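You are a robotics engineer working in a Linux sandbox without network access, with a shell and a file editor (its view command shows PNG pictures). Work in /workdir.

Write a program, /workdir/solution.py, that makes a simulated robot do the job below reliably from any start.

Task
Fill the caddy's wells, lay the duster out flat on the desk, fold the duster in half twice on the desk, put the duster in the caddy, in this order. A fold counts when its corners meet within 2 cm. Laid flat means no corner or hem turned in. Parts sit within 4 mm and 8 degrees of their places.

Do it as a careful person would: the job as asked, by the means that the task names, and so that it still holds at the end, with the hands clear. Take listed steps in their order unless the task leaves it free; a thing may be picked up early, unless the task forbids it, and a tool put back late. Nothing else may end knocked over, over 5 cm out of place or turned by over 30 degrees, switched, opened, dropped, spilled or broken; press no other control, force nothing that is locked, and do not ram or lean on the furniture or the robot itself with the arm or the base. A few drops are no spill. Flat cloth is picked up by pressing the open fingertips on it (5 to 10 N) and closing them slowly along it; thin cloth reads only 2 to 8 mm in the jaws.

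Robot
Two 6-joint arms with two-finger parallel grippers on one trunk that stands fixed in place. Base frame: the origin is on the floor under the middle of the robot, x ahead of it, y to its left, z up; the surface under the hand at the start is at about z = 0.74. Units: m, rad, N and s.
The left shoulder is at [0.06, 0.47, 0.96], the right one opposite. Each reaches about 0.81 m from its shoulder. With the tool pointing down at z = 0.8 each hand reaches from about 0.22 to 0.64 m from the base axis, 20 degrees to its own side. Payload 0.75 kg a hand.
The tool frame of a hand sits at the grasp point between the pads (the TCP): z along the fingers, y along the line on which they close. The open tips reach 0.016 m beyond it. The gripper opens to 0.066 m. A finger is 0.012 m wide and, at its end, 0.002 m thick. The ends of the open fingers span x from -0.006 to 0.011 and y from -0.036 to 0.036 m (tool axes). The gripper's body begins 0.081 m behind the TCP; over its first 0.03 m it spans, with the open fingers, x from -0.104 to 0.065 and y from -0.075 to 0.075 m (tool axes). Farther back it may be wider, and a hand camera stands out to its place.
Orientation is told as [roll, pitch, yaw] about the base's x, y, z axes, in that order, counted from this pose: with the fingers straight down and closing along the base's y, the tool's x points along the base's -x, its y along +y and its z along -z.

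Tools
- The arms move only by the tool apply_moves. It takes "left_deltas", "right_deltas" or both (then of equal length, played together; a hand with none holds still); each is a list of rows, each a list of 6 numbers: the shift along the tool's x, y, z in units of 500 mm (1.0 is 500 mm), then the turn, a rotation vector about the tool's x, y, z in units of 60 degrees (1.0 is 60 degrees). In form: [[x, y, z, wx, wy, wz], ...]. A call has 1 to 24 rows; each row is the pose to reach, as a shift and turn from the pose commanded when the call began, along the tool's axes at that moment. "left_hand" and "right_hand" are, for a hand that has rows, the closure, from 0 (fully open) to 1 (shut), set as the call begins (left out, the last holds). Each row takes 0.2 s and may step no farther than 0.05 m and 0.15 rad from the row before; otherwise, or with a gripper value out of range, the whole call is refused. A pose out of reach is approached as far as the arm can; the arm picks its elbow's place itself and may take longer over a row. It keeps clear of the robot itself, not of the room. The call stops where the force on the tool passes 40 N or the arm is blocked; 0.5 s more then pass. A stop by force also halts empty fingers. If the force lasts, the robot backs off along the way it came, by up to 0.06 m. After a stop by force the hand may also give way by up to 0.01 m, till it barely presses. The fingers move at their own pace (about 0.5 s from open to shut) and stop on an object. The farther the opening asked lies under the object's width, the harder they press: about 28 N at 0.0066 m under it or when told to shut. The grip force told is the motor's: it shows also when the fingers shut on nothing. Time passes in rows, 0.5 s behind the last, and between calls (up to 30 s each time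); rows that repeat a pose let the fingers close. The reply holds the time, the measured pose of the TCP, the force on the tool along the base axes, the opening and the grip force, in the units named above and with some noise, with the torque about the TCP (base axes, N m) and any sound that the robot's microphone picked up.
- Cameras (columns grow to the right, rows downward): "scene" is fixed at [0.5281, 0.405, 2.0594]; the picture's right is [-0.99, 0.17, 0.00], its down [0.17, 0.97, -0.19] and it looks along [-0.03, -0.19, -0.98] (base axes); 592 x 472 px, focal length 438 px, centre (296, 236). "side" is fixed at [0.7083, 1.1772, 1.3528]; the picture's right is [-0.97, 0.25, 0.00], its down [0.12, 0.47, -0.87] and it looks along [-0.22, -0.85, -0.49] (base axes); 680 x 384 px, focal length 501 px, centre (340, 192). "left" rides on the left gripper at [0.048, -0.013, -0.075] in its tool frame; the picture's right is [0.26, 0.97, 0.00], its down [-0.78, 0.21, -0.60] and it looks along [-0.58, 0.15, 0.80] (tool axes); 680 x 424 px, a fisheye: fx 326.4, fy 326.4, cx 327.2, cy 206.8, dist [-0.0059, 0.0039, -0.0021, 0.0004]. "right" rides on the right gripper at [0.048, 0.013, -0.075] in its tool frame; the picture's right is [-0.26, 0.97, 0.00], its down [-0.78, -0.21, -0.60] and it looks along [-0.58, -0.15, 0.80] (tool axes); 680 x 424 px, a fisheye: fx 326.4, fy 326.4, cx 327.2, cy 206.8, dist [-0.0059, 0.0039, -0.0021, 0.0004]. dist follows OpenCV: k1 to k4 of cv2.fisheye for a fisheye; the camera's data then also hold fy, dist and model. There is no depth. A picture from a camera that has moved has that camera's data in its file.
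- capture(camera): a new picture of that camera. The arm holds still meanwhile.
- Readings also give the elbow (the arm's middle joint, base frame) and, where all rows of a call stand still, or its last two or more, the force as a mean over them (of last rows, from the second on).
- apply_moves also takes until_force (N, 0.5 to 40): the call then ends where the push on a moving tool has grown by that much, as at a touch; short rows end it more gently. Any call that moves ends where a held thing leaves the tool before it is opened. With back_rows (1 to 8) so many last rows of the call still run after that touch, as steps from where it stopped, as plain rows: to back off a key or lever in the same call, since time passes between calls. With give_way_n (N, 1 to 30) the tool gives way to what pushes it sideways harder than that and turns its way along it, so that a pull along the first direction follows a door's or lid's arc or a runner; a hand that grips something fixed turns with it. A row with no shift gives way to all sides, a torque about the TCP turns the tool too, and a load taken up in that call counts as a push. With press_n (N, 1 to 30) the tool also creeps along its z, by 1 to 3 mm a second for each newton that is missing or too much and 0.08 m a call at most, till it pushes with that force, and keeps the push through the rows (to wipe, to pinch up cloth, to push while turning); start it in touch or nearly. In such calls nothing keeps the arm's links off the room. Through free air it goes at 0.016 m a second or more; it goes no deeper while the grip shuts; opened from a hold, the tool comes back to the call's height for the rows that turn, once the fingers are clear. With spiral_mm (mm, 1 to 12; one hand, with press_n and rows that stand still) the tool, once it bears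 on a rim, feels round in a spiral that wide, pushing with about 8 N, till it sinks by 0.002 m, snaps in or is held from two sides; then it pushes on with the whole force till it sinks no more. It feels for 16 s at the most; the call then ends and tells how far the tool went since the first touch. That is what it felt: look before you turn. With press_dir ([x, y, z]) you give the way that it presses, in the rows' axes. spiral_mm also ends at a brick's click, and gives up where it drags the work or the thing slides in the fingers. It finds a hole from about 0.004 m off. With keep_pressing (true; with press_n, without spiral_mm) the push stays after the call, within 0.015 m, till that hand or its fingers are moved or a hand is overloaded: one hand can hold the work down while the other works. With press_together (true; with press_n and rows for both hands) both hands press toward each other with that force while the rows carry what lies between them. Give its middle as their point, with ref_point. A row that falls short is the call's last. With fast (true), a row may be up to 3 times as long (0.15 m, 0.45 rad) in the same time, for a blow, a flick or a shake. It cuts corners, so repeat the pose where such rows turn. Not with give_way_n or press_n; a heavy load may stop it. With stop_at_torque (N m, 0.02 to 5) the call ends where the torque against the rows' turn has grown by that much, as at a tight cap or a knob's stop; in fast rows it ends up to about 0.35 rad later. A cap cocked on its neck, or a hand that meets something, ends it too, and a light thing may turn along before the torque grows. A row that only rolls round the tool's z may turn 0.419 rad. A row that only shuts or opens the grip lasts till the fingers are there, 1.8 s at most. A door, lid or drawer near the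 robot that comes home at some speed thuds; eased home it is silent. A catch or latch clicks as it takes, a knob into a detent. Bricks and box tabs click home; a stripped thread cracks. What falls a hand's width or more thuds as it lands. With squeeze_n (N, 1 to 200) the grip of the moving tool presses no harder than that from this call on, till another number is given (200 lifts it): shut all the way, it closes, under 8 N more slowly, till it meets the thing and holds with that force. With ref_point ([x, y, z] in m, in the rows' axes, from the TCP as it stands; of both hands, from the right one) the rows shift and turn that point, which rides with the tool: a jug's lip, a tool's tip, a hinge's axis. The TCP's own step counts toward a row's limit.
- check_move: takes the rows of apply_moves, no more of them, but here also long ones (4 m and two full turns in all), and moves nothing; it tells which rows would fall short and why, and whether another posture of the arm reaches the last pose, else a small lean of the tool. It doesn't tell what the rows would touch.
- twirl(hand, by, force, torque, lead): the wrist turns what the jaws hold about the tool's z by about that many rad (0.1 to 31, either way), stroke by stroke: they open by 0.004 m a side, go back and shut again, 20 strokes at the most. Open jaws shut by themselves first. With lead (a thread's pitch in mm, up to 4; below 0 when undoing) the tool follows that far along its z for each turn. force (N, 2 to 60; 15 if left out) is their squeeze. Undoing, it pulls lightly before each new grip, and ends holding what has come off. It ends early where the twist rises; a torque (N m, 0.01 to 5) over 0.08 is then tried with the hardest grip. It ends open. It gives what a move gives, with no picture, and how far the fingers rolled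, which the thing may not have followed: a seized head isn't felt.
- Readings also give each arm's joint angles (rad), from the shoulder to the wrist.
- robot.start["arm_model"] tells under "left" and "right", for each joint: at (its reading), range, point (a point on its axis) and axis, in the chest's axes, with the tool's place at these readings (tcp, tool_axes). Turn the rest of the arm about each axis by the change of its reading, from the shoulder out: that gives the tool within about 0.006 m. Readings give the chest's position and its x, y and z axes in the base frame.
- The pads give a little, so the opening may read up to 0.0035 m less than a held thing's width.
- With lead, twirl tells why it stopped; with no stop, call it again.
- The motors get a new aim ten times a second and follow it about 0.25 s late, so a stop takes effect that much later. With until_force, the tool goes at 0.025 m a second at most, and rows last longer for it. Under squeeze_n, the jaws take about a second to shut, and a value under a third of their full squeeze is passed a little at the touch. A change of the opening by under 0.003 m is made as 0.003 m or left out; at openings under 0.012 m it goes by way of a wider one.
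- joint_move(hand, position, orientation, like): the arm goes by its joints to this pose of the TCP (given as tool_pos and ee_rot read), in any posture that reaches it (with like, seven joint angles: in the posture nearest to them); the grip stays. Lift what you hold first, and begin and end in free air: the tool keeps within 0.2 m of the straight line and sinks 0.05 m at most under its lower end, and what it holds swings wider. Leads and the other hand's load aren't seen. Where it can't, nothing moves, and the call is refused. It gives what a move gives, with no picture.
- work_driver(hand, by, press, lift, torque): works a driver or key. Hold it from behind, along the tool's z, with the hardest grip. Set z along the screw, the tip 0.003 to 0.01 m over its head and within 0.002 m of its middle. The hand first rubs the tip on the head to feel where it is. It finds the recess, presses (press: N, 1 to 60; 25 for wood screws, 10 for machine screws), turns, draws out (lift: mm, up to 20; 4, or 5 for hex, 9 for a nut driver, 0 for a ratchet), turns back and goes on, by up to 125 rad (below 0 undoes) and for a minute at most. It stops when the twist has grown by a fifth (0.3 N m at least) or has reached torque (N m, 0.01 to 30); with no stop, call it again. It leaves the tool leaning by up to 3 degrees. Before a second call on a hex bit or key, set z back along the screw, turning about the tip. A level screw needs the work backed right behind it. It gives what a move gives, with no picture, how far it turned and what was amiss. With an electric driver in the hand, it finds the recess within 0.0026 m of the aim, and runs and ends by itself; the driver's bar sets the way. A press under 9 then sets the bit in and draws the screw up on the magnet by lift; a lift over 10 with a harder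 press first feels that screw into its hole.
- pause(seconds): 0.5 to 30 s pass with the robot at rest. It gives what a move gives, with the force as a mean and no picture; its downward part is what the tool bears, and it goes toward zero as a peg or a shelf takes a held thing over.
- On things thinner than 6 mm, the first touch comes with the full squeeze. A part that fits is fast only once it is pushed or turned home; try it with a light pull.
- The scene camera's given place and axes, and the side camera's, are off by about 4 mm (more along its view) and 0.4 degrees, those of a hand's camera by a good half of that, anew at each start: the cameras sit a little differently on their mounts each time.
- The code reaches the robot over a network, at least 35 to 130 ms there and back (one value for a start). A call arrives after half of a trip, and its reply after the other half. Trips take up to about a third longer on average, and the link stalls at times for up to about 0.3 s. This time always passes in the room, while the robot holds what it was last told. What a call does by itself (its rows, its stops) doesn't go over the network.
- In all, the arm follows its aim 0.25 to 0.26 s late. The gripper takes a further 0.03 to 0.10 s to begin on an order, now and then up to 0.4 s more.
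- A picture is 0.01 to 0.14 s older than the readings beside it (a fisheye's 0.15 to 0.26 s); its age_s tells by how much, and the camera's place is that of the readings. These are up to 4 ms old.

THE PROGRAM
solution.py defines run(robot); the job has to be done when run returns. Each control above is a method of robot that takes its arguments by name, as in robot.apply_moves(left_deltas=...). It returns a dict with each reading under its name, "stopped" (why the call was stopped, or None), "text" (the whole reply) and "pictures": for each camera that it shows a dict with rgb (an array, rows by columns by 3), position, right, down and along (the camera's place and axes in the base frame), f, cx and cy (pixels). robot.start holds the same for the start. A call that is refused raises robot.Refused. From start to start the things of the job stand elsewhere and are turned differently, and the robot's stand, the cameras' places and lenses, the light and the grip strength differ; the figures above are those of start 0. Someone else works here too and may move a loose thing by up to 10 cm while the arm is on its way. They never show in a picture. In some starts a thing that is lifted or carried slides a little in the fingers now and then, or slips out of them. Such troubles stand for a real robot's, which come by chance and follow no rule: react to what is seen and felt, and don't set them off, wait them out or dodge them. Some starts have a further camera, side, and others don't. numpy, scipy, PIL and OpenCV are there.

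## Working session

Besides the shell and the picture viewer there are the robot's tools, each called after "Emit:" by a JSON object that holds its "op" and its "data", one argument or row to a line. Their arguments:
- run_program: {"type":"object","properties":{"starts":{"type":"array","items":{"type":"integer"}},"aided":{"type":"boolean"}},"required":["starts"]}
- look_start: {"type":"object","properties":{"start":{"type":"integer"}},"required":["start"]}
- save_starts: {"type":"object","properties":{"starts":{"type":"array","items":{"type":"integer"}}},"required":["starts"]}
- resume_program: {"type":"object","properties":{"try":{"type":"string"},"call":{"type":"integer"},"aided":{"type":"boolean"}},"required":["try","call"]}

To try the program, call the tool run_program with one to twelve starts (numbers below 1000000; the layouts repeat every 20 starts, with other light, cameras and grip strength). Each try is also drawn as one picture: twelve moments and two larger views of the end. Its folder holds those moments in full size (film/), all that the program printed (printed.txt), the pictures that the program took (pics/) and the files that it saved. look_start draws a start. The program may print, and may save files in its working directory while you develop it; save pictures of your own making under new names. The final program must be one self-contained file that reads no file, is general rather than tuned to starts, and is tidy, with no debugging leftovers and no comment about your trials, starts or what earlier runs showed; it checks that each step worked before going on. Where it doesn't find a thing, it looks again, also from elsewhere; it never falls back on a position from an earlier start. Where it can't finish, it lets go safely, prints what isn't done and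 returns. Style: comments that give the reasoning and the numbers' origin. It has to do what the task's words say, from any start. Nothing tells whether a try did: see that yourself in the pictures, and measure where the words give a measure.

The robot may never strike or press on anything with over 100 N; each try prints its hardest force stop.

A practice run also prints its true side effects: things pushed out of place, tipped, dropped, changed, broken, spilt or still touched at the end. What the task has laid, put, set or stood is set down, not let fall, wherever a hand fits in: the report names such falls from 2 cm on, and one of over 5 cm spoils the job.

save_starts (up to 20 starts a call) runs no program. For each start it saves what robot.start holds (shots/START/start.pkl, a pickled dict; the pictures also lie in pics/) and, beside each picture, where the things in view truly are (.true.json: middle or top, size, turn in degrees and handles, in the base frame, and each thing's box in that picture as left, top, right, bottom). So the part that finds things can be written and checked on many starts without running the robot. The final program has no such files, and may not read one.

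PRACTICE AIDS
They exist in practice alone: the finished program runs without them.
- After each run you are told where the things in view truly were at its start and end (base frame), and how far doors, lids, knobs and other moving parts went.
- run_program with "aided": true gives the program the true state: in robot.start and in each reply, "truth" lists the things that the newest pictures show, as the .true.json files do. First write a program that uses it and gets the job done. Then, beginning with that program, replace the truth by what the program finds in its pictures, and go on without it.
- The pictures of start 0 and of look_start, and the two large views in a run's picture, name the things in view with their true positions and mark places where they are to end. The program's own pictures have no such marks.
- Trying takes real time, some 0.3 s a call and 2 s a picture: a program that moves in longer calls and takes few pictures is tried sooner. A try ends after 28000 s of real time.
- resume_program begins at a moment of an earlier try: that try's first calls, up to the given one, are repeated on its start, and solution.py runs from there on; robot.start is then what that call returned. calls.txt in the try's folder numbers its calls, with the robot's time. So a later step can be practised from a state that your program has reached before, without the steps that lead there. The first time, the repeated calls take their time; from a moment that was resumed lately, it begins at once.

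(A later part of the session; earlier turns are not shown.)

```bash
cd /workdir; ls; wc -l src/*.py dev/*.py | tail -60; ls runs | tail -30
```

```text
a.png
dev
pics
runs
shots
solution.py
src
start0
    11 dev/fake.py
    51 dev/fit0.py
    52 dev/fit1.py
    36 dev/fit2.py
    15 dev/item_crops.py
    17 dev/kin0.py
    16 dev/last.py
     3 dev/layouts.py
    71 dev/lib15.py
    34 dev/logger.py
     9 dev/mkres.py
    15 dev/mont.py
    23 dev/plot_lay.py
    35 dev/probe_lib.py
    28 dev/replay.py
    12 dev/showlog.py
  2382 dev/sol.py
     5 dev/state_020_start197.py
     7 dev/t_calls.py
    21 dev/t_colours.py
     8 dev/t_drag.py
    10 dev/t_dry.py
    13 dev/t_dry2.py
    23 dev/t_dry3.py
    14 dev/t_dry4.py
    27 dev/t_fit.py
    18 dev/t_flat.py
    25 dev/t_fold.py
    12 dev/t_fold2.py
     4 dev/t_heaps.py
    13 dev/t_ins.py
    20 dev/t_ins2.py
    15 dev/t_ins3.py
    33 dev/t_ins4.py
    21 dev/t_outline.py
    19 dev/t_park.py
    10 dev/t_peek.py
    11 dev/t_pinch.py
    43 dev/t_plan.py
    16 dev/t_pleat.py
    14 dev/t_press.py
    16 dev/t_profile.py
    14 dev/t_scene.py
    18 dev/t_seq.py
    19 dev/t_shift.py
    21 dev/t_snap.py
    11 dev/t_spot.py
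    15 dev/t_spot2.py
    10 dev/t_stack.py
    23 dev/t_stow.py
    20 dev/t_top.py
    11 dev/t_v1.py
     8 dev/t_why.py
    14 dev/t_yel.py
    26 dev/trace.py
     8 dev/truth.py
    16 dev/vis0.py
    62 dev/whole.py
     4 dev/zoom.py
  6749 total
028_start230
028_start232
028_start234
028_start236
028_start238
028_start239
029_start240
029_start246
029_start249
029_start251
029_start257
029_start260
029_start266
029_start269
029_start271
029_start277
029_start280
029_start286
030_start300
030_start301
030_start302
030_start303
030_start305
030_start306
030_start307
030_start308
030_start313
030_start315
030_start317
030_start319
```

```bash
cd /workdir; cat src/78_fold.py
```

```text
# ---------------------------------------------------------------------------------------------
# Folding and stowing the duster. Its corners are counted from the near right one, anticlockwise.
# ---------------------------------------------------------------------------------------------
BITE = 0.019                                # so short a piece of hem stands up in the jaws, and isn't doubled
SPINE_BITE = 0.04
DRAW_HEIGHT = 0.075


def leaning(way, angle):
    """The swing that leans a hand's body toward a way, so that its fingers trail."""
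    return left_of(way) * angle


def marks_at(corners):
    return corners + 0.01 * unit(corners.mean(0) - corners)


class Folder(Spreader):
    spine = None                            # the way that the second fold's crease faces

    def slip_out(self, arms, way, angle):
        """Open a little, and draw the leaning fingers off the cloth along their length."""
        self.body.grip({arm: min(arm.width + 0.02, FULL_OPENING) for arm in arms})
        keys = {arm: [key_of(arm.pose) + [*(way * (back * np.sin(angle) + 0.01)), up, 0, 0, 0]
                      for back, up in ((0.04, 0.03), (0.06, 0.08))] for arm in arms}
        self.body.follow(self.cloth_ways(keys, {arm: arm.pose for arm in arms}, 0.02)
                         or {arm: line(arm.pose, arm.over(arm.pose, 0.85)) for arm in arms})

    def plan_first_fold(self, corners):
        """Pinches at both ends of the near hem, or None."""
        along = unit(corners[3] - corners[0])
        pinches = [self.plan_pinch(arm, [(0, Pinch.at_edge(
            corners[k] - 0.018 * arm.side * along, -left_of(along), BITE, 1, marks_at(corners)[k]))], -arm.side * along)[1]
                   for arm, k in ((self.right, 0), (self.left, 3))]
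        return pinches if all(pinches) else None

    def find_corner(self, arm, guess, reach):
        """Where a hand's camera sees the near corner on its own side, or None."""
        def drawn(plan):
            return np.clip(((plan.xy - guess) * [1, -arm.side]).min(-1) / 0.001, -1, 1)

        shift = self.look_closely(arm, guess + [0.007, -0.007 * arm.side], reach=reach, drawn=drawn)
        return None if shift is None else guess + shift

    def fold_once(self, *pinches):
        """The far hem is beyond the hands' reach. So the duster is hung up by the near one, half of
        it is laid on the desk going outward, and the hands come back to meet the corners that lie
        there. Tells whether they did.

        The second fold's outer layer has a longer way round, and ends 20 mm behind the inner one.
        Laying the top half 9 mm to the right shares that gap out between both ends.
        """
        if not self.take(*pinches):
            return False
        arms, way, lean = self.body.arms, np.array([-1.0, 0.0]), 0.6
        corners = {arm: np.array([self.near_x + 0.005, self.flat_y + arm.side * DUSTER_SIDE / 2]) for arm in arms}

        def keys(*marks):
            return {arm: [[*(corners[arm] + [out, -0.019 * arm.side - 0.009 * part]), height, -arm.side * np.pi / 2,
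                           *leaning(way, part * lean)] for out, height, part in marks] for arm in arms}

        lift = keys((0.11, 0.2, 0), (0.09, 0.3, 0), (0.02, 0.335, 0), (-0.04, 0.33, 0))
        for arm in arms:
            lift[arm].insert(0, key_of(arm.pose) + [0.02, 0, 0.06, 0, 0, 0])
        held = self.lead(lift, 0.035, rest=3)
        self.hung = [arm.width for arm in arms]
        held = held and self.lead(keys(
            (0.02, 0.27, 0), (0.16, 0.17, 0), (0.22, 0.15, 0), (0.17, 0.135, 0), (0.11, 0.1, 0.5)), rest=2)
        for reach, marks in ((0.045, [(0.07, 0.08, 0.7)]), (0.015, [(BITE + 0.018, 0.05, 1), (BITE - 0.007, 0.022, 1),
                                                                    (BITE - 0.007, 0.012, 1)])):
            for arm in arms if held else ():
                seen = self.find_corner(arm, corners[arm], reach)
                corners[arm] = corners[arm] if seen is None else seen
            held = held and self.lead(keys(*marks), 0.015, rest=2)
        self.slip_out(arms, way, lean) if held else self.give_up(arms)
        return held

    def plan_second_fold(self, corners):
        """The left hand, which alone reaches both ends, takes the left one by its middle.
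        Gives the Pinch, the keys of its way and the corner that is to be met, or None."""
        arm, way, edge = self.left, unit(corners[1] - corners[2]), (corners[2] + corners[3]) / 2
        marks = marks_at(corners)
        end = edge + way * (((corners[0] + corners[1]) / 2 - edge) @ way - BITE + 0.0025)
        _, pinch = self.plan_pinch(arm, [(0, Pinch.at_edge(edge, way, BITE, 2, marks[2]))], left_of(way))
        if pinch is None:
            return None
        # The arc stays inside the circle about the crease, so the lower half isn't pulled along.
        keys = np.array(
            [[*(pinch.middle + gone * way), height, pinch.yaw, 0, 0]
             for gone, height in ((0.008, 0.039), (0.05, 0.099), (0.125, 0.124))]
            + [[*(end - to_go * way), height, pinch.yaw, *leaning(way, lean)] for to_go, height, lean in (
                (0.07, 0.099, 0.42), (0.025, 0.059, 0.7), (0, 0.031, 0.7), (0, 0.019, 0.7), (-0.036, 0.049, 0.7))])
        ways = self.cloth_ways({arm: keys}, {arm: pinch.hand(0)}, 0.02)
        if ways and clearance(hand_points(0.03), ways[arm], self.obstacles()) > 0.006:
            return pinch, keys[:-1], marks[1]
        return None

    def fold_again(self, pinch, keys, mark):
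        """Tells whether the left half was laid over the right one."""
        arm, way = pinch.arm, pinch.inward
        if not self.take(pinch):
            return False
        if self.lead({arm: keys[:4] + [*pinch.shift, 0, 0, 0, 0]}, rest=2):
            seen = self.look_closely(arm, mark, pinch.shift - 0.002 * way, 0.03)
            shift = pinch.shift + (0 if seen is None else way * ((seen - pinch.shift) @ way))
            if self.lead({arm: keys[4:] + [*shift, 0, 0, 0, 0]}, 0.015):
                self.slip_out([arm], way, 0.7)
                self.spine = -way
                return True
        self.give_up([arm])
        return False

    def by_spine(self, corners):
        """The folded duster's corners, counted from the first one at its spine."""
        outward = -left_of(unit(np.roll(corners, -1, 0) - corners).T).T
        first = np.argmax(outward @ self.spine)
        self.spine = outward[first]
        return np.roll(corners, -first, 0)

    def swivel(self, corners, goal, way):
        """Turn the folded duster under two fingertips till its spine faces a way, and take its
        middle as far toward a goal as that hand reaches. Tells whether it did."""
        middle, by, best = corners.mean(0), wrap(heading(way) - heading(self.spine)), (np.inf, None)
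        for arm, part, spin, quarter in itertools.product(
                self.body.arms, (1, 0.7, 0.4, 0), (by, by - np.sign(by) * 2 * np.pi), range(4)):
            ends = np.array([middle, middle + part * (goal - middle)])
            yaws = heading(self.spine) + quarter * np.pi / 2 + np.array([0, spin])
            cost = abs(spin) + 20 * norm(ends[1] - goal)
            if cost < best[0] and norm(ends - arm.shoulder[:2]).max() < EASY_REACH:
                hands = [hand_at(np.r_[place, 0.0045, yaw, 0, 0])
                         for *place, yaw in np.linspace(*np.c_[ends, yaws], int(abs(spin) / 0.12) + 8)]
                hands = [shifted(hands[0], UP * up) for up in np.linspace(0.06, 0, 7)] + hands + [shifted(hands[-1], UP * 0.06)]
                if arm.reaches(*hands) and clearance(hand_points(0.05), hands, self.obstacles()) > 0.008:
                    best = cost, (arm, hands)
        if best[1] is None:
            return False
        arm, hands = best[1]
        self.body.grip({arm: 0.05})
        self.travel(arm, hands[0])
        self.body.follow({arm: hands[1:]})
        self.spine = way
        return True

    def plan_stow(self, corners):
        """Hung up, the layers would spread apart. So the right hand takes all four at the spine, and
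        draws them over the tray's end wall like a sledge. Gives the Pinch and the keys, or None."""
        (tray,), (way,) = tray_lines(self.survey.caddy[None])
        arm, edge, best = self.right, (corners[0] + corners[1]) / 2, (np.inf, None)
        for mark in marks_at(corners)[:2]:
            cost, pinch = self.plan_pinch(arm, [(0, Pinch.at_edge(edge, -self.spine, SPINE_BITE, 4, mark))], mark - edge)
            if pinch is None:
                continue
            start, end = key_of(pinch.hand(0)), (pinch.inner - corners.mean(0)) @ self.spine
            yaw = start[3] + wrap(heading(way) - heading(self.spine))
            keys = [start + [0, 0, 0.03, 0, 0, 0]] + [
                [*(tray + along * way), height, yaw, *leaning(way, pinch.roll)] for along, height in (
                    (-0.17, DRAW_HEIGHT), (-0.06, DRAW_HEIGHT), (end - 0.015, min(DRAW_HEIGHT, 0.075)), (end, 0.045), (end, 0.014))]
            ways = self.cloth_ways({arm: keys}, {arm: pinch.hand(0)}, 0.02)
            if ways and abs(wrap(heading(-ways[arm][-1][:3, 0]) - yaw)) < 0.15:
                room = clearance(hand_points(0.035), ways[arm], self.obstacles())
                cost += max(0.02 - room, 0) * 40
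                if room > 0.006 and cost < best[0]:
                    best = cost, (pinch, keys)
        return best[1]

    def stow(self, pinch, keys):
        """Tells whether the duster was let down in the tray."""
        if not self.take(pinch):
            return False
        keys[0][:2] += pinch.shift
        if self.lead({pinch.arm: keys}, 0.015):
            self.let_go([pinch.arm])
            return True
        self.give_up([pinch.arm])
        return False

    def see_folded(self, layers):
        """The duster's corners, if its outline is a half or a quarter of the flat one's. Corners
        that miss each other make it longer by half as much or more."""
        self.see_duster(layers)
        corners, half = self.rectangle_seen(0.03), DUSTER_SIDE / 2
        if corners is not None and np.all(
                np.abs(sides_of(corners) - [half, half * 4 / layers] * 2) < (0.014 if layers == 2 else 0.018)):
            return corners
        return None

    def second_fold(self):
        """If the duster lies badly for it, it is first slid to the nearest place that has 1.5 cm
        to spare. Tells whether the fold was made."""
        for _ in range(5):
            corners = self.see_folded(2)
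            if corners is None:
                return False
            steps = self.plan_second_fold(corners)
            if steps is None:
                shifts = (shift + 0.015 * unit(shift) for shift in sorted(lattice((-0.12, -0.12), (0.12, 0.12), 0.03), key=norm)[1:]
                          if self.plan_second_fold(corners + shift))
                shift = next((shift for shift in shifts if self.plan_second_fold(corners + shift)), None)
                if shift is None or not self.slide(self.cloth.middle + shift, 2):
                    return False
            elif self.fold_again(*steps):
                return True
        return False

    def bring_to_tray(self):
        """Line the folded duster up before the tray, spine first, and draw it in. Tells whether it did."""
        for _ in range(7):
            corners = self.see_folded(4)
            if corners is None:
                return False
            if self.make_room():
                continue
            corners = self.by_spine(corners)
            (tray,), (way,) = tray_lines(self.survey.caddy[None])
            goal = tray - RUN_UP * way
            askew, off = self.spine @ way < np.cos(0.25), norm(corners.mean(0) - goal)
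            if askew and self.swivel(corners, goal, way):
                continue
            steps = not askew and off < 0.035 and self.plan_stow(corners)
            if steps:
                if self.stow(*steps):
                    return True
            elif not self.slide(goal if not askew else np.array([0.4, 0.1]), 4):
                return False
        return False

    def fold_and_stow(self):
        """Tells whether the duster has got into the tray, neatly folded."""
        return (self.fold_once(*self.spread(self.plan_first_fold)) and self.second_fold() and self.bring_to_tray()
                and self.see_folded(4) is not None and self.lies_in_tray())

    def do_duster(self):
        for _ in range(6):
            if self.fold_and_stow():
                return
            self.see_duster(2)
            if self.cloth.area < 0.7 * DUSTER_SIDE ** 2:
                self.shake_out()
        raise Trouble("the duster couldn't be folded and stowed neatly")
```

```bash
cd /workdir; cat src/00_head.py src/10_geometry.py src/20_arms.py
```

```text
"""Fill the caddy's wells, spread the duster, fold it twice and lay it in the caddy."""
import copy
import itertools

import cv2
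import numpy as np
from scipy.spatial.transform import Rotation

# ---------------------------------------------------------------------------------------------
# Geometry. Poses are 4 x 4 matrices, lengths are in m, angles in rad.
# ---------------------------------------------------------------------------------------------
UP = np.array([0.0, 0.0, 1.0])
DOWN_AXES = np.diag([-1.0, 1.0, -1.0])      # the tool's axes at roll = pitch = yaw = 0
DESK_Z = 0.74


class Trouble(Exception):
    """A step can't be done; the text tells which."""


def turn(vector):
    return cv2.Rodrigues(np.asarray(vector, float))[0]


def turn_vector(matrix):
    return Rotation.from_matrix(matrix).as_rotvec()


def about_z(angle):
    c, s = np.cos(angle), np.sin(angle)
    return np.array([[c, -s, 0], [s, c, 0], [0, 0, 1]])


def about_y(angle):
    c, s = np.cos(angle), np.sin(angle)
    return np.array([[c, 0, s], [0, 1, 0], [-s, 0, c]])


def pose(position, axes=np.eye(3)):
    matrix = np.eye(4)
    matrix[:3, :3], matrix[:3, 3] = axes, position
    return matrix


def nudge(six):
    """The pose of a small shift and rotation vector."""
    return pose(six[:3], turn(six[3:]))


def on_desk(place):
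    """The pose of a thing that stands on the desk at (x, y, yaw)."""
    return pose([place[0], place[1], DESK_Z], about_z(place[2]))


def inverse(matrix):
    return pose(-matrix[:3, :3].T @ matrix[:3, 3], matrix[:3, :3].T)


def carry(matrix, points):
    return np.asarray(points, float) @ matrix[:3, :3].T + matrix[:3, 3]


def shifted(matrix, shift):
    return pose(matrix[:3, 3] + shift, matrix[:3, :3])


def tool_axes(yaw, lean=0.0):
    """Fingers down, leaning their tips toward the heading yaw; they close across that heading."""
    return about_z(yaw) @ about_y(-lean) @ DOWN_AXES


def wrap(angle):
    return (angle + np.pi) % (2 * np.pi) - np.pi


def heading(vector):
    return np.arctan2(vector[1], vector[0])


def toward(angle):
    return np.array([np.cos(angle), np.sin(angle)])


def norm(vector):
    return np.linalg.norm(vector, axis=-1)


def unit(vector):
    return vector / (norm(vector)[..., None] + 1e-12)


def gap(a, b):
    """The distance and the angle between two poses."""
    cosine = (np.trace(a[:3, :3].T @ b[:3, :3]) - 1) / 2
    return norm(a[:3, 3] - b[:3, 3]), np.arccos(np.clip(cosine, -1, 1))


def between(a, b, part):
    spin = turn_vector(b[:3, :3] @ a[:3, :3].T)
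    return pose(a[:3, 3] + part * (b[:3, 3] - a[:3, 3]), turn(part * spin) @ a[:3, :3])


def line(a, b, step=0.03, count=None):
    """The poses of a straight move from a (left out) to b."""
    distance, angle = gap(a, b)
    count = count or max(1, int(np.ceil(max(distance / step, angle / 0.11))))
    return [between(a, b, k / count) for k in range(1, count + 1)]


# ---------------------------------------------------------------------------------------------
# The arms. The links' lengths and the joints' ranges are those of robot.start["arm_model"].
# ---------------------------------------------------------------------------------------------
UPPER_ARM, UPPER_ARM_KINK, FOREARM, HAND_LENGTH = 0.3059, 0.1965, 0.3, 0.2
JOINT_LOW = np.array([-3.0, -1.75, 0.33, -2.95, -1.75, -2.95])   # the elbow stays a little bent
JOINT_HIGH = np.array([3.0, 1.17, 3.0, 2.95, 2.1, 2.95])
FULL_OPENING = 0.066
TIP_LENGTH = 0.016                          # from the TCP to the fingers' ends


class Arm:
    """One arm. Its joint angles are counted as the right arm's; the left one is its mirror."""

    def __init__(self, name):
        self.name = name
        self.side = 1 if name == "left" else -1
        self.signs = np.array([-self.side, 1, 1, -self.side, 1, -self.side])
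        self.shoulder = np.array([0.06, 0.47 * self.side, 0.96])
        self.offsets = np.zeros(6)          # true minus read angles, found by the Survey
        self.aim = None                     # the pose that was last commanded
        self.aim_joints = None
        self.drift = np.zeros((2, 6))       # what lag() lacks, for falling and rising angles

    def note(self, reply):
        angles = np.array(reply[self.name + "_joint angles"])
        self.joints = angles[[0, 1, 3, 4, 5, 6]] * self.signs
        axes = Rotation.from_euler("xyz", reply[self.name + "_ee_rot"]).as_matrix() @ DOWN_AXES
        self.read = pose(reply[self.name + "_tool_pos"], axes)
        self.width = reply[self.name + "_width"]
        self.force = np.array(reply[self.name + "_force"])

    def links(self, joints):
        """The elbow's place, the wrist's place and the tool's pose."""
        base = about_z(joints[0])
        forearm = base @ about_y(joints[1] + joints[2])
        axes = forearm @ about_z(joints[3]) @ about_y(joints[4]) @ about_z(joints[5])
        elbow = self.shoulder + UPPER_ARM * (base @ about_y(joints[1] + UPPER_ARM_KINK))[:, 2]
        wrist = elbow + FOREARM * forearm[:, 2]
        return elbow, wrist, pose(wrist + HAND_LENGTH * axes[:, 2], axes)

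    def forward(self, joints):
        return self.links(joints)[2]

    def solve(self, target):
        """The true joint angles for a tool pose (elbow up, wrist bent down), or None."""
        reach = target[:3, 3] - HAND_LENGTH * target[:3, 2] - self.shoulder
        cosine = (reach @ reach - UPPER_ARM ** 2 - FOREARM ** 2) / (2 * UPPER_ARM * FOREARM)
        if abs(cosine) > 1:
            return None
        bend = np.arccos(cosine)
        rise = np.arctan2(norm(reach[:2]), reach[2]) - np.arctan2(
            FOREARM * np.sin(bend), UPPER_ARM + FOREARM * cosine)
        wrist = (about_z(heading(reach)) @ about_y(rise + bend)).T @ target[:3, :3]
        joints = np.array([heading(reach), rise - UPPER_ARM_KINK, bend + UPPER_ARM_KINK,
                           heading(wrist[:, 2]), np.arccos(np.clip(wrist[2, 2], -1, 1)),
                           np.arctan2(wrist[2, 1], -wrist[2, 0])])
        read = joints - self.offsets
        return joints if np.all((read > JOINT_LOW) & (read < JOINT_HIGH)) else None

    def reaches(self, *targets):
        """Whether the arm can go through these poses with a spare bend in elbow and wrist."""
        last = None
        for target in targets:
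            joints = self.solve(target)
            if joints is None or joints[2] < 0.48 or joints[4] < 0.3:
                return False
            if last is not None and np.abs(joints - last)[[3, 5]].max() > 2.2:
                return False                # the wrist would have to pass its end stop
            last = joints
        return True

    def over(self, target, z):
        """That pose raised to z, and drawn in if the arm is too short for it there (or None)."""
        inward = np.r_[unit((self.shoulder - target[:3, 3])[:2]), 0]
        raised = (shifted(target, UP * max(z - target[2, 3], 0) + inward * draw)
                  for draw in np.arange(0, 0.15, 0.01))
        return next((where for where in raised if self.reaches(where)), None)

    def arc(self, a, b, step=0.03):
        """The poses from a (left out) to b when all joints turn evenly; all are in reach."""
        first, last = self.solve(a), self.solve(b)
        if first is None or last is None:
            return line(a, b, step)
        count = max(len(line(a, b, step)), int(np.abs(last - first).max() / 0.13) + 1)
        return [self.forward(joints) for joints in np.linspace(first, last, count + 1)[1:]]

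    def correction(self, joints, offsets):
        """What turns a pose that is read at these angles into the true one."""
        return self.forward(joints + offsets) @ inverse(self.forward(joints))

    @property
    def pose(self):
        return self.correction(self.joints, self.offsets) @ self.read

    def lag(self, joints, way):
        """How far each joint rests from its command after turning this way (+1 or -1).

        Measured in free air: the shoulder sags and sticks the more, the farther the wrist is out.
        """
        out = norm((self.links(joints)[1] - self.shoulder)[:2])
        falling = np.array([0.002, 0.004 + 0.085 * out, 0.013, 0.002, 0.006, 0.006])
        rising = np.array([-0.002, -0.017 + 0.05 * out, -0.0045, -0.002, -0.002, -0.006])
        return np.where(way > 0, rising + self.drift[1], falling + self.drift[0])

    def commands(self, path, dead=0.0008):
        """Joint commands, a row for each true pose, that lead each joint by its friction."""
        at = self.solve(self.pose)
        at = self.joints if at is None else at - self.offsets
        command, rows = self.aim_joints, []
        self.ways = np.zeros(6)
        for target in path:
            if target is not None:
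                joints = self.solve(target)
                if joints is None:
                    raise Trouble(f"the {self.name} arm can't reach {target[:3, 3].round(2)}")
                joints = joints - self.offsets
                moves = np.abs(joints - at) > dead
                self.ways = np.where(moves, np.sign(joints - at), self.ways)
                command = np.where(moves, joints - self.lag(joints, joints - at), command)
                at = np.where(moves, joints, at)
            rows.append(command)
        self.goal_joints = at
        return rows

    def learn(self):
        """After a move in free air, take up part of what each joint has missed its goal by."""
        at = self.solve(self.pose)
        if at is not None:
            miss = np.clip(at - self.offsets - self.goal_joints, -0.008, 0.008)
            for row, way in enumerate((-1, 1)):
                self.drift[row] += np.where(self.ways == way, 0.75 * miss, 0)
            self.drift = np.clip(self.drift, -0.02, 0.02)


class Body:
    """Moves the arms to true poses."""

    def __init__(self, robot):
        self.robot = robot
        self.left, self.right = Arm("left"), Arm("right")
        self.arms = (self.left, self.right)
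        self.note(robot.start)
        for arm in self.arms:
            arm.aim, arm.aim_joints = arm.read, arm.joints

    def note(self, reply):
        for arm in self.arms:
            arm.note(reply)
        return reply["stopped"]

    def swing(self, arm, target):
        """Go by the joints, through free air. This also makes the commanded pose known anew."""
        commanded, arm.aim_joints = arm.aim_joints, arm.joints
        joints = arm.commands([target], dead=-1)[0]
        aim = arm.forward(joints)
        angles = Rotation.from_matrix(aim[:3, :3] @ DOWN_AXES).as_euler("xyz")
        try:
            stopped = self.note(self.robot.joint_move(
                hand=arm.name, position=aim[:3, 3].tolist(), orientation=angles.tolist(),
                like=np.insert(joints * arm.signs, 2, 0.0).tolist()))
        except self.robot.Refused:
            arm.aim_joints = commanded
            return self.follow({arm: arm.arc(arm.pose, target)})
        arm.aim, arm.aim_joints = (arm.read, arm.joints) if stopped else (aim, joints)
        return stopped

    def follow(self, paths, openings=None, rest=0, free=False, **options):
        """Lead the hands through true poses, one a row (None: stay). Tells why it was stopped."""
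        length = max(map(len, paths.values())) + rest
        stopped = self.play({arm: arm.commands(path + [None] * (length - len(path)))
                             for arm, path in paths.items()}, openings, **options)
        if free and not stopped:
            for arm in paths:
                arm.learn()
        return stopped

    def press(self, depths):
        """Lower the commands of hands that rest on something, so that they bear on it harder."""
        aims = {arm: arm.solve(shifted(arm.aim, -UP * depth)) for arm, depth in depths.items()}
        return self.play({arm: [arm.aim_joints if aim is None else aim] * 2
                          for arm, aim in aims.items()})

    def play(self, commands, openings=None, **options):
        """Send rows of joint commands."""
        joints = {arm: [arm.aim_joints] + rows for arm, rows in commands.items()}
        rows = {arm: [] for arm in commands}
        for k in range(max(map(len, commands.values()))):
            # A row may step 0.05 m and 0.15 rad; longer steps are split, for both hands alike.
            for parts in itertools.count(1):
                pieces = {arm: np.linspace(q[k], q[k + 1], parts + 1) for arm, q in joints.items()}
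                steps = [gap(arm.forward(a), arm.forward(b))
                         for arm, piece in pieces.items() for a, b in zip(piece, piece[1:])]
                if np.all(np.array(steps) < [0.048, 0.145]):
                    break
            for arm, piece in pieces.items():
                rows[arm] += list(piece[1:])
        for first in range(0, len(rows[arm]), 24):
            call, aims = dict(options), {}
            for arm in commands:
                aims[arm] = [arm.forward(q) for q in rows[arm][first:first + 24]]
                steps = [inverse(arm.aim) @ aim for aim in aims[arm]]
                call[arm.name + "_deltas"] = [
                    np.r_[s[:3, 3] / 0.5, turn_vector(s[:3, :3]) / (np.pi / 3)].tolist()
                    for s in steps]
                if first == 0 and openings and arm in openings:
                    call[arm.name + "_hand"] = float(np.clip(1 - openings[arm] / FULL_OPENING, 0, 1))
            stopped = self.note(self.robot.apply_moves(**call))
            for arm in commands:
                if stopped:                 # the robot then commands the pose that it reads
                    arm.aim, arm.aim_joints = arm.read, arm.joints
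                else:
                    arm.aim, arm.aim_joints = aims[arm][-1], rows[arm][first:first + 24][-1]
            if stopped:
                return stopped
        return None

    def go(self, targets, step=0.03, **options):
        """Move the hands in straight lines, arriving together."""
        count = max(len(line(arm.pose, target, step)) for arm, target in targets.items())
        return self.follow({arm: line(arm.pose, target, count=count)
                            for arm, target in targets.items()}, **options)

    def settle(self, targets, within=0.001, tries=3, **options):
        """Move in free air, and correct the move until the hands are there."""
        for _ in range(tries):
            stopped = self.go(targets, rest=1, free=True, **options)
            misses = [gap(arm.pose, target) for arm, target in targets.items()]
            if stopped or all(d < within and a < 0.006 + 4 * within for d, a in misses):
                break
        return stopped

    def sink(self, arm, target, by=0.012):
        """Come down to a pose from above. Each joint then turns the same way as the last time, and
        as it will farther down, so that its friction is the same and what learn() took up holds."""
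        above = shifted(target, UP * by)
        return self.go({arm: above}) or self.follow({arm: line(above, target, by / 3)}, rest=1, free=True)

    def grip(self, openings, rows=1, **options):
        return self.follow({arm: [None] * rows for arm in openings}, openings, **options)
```

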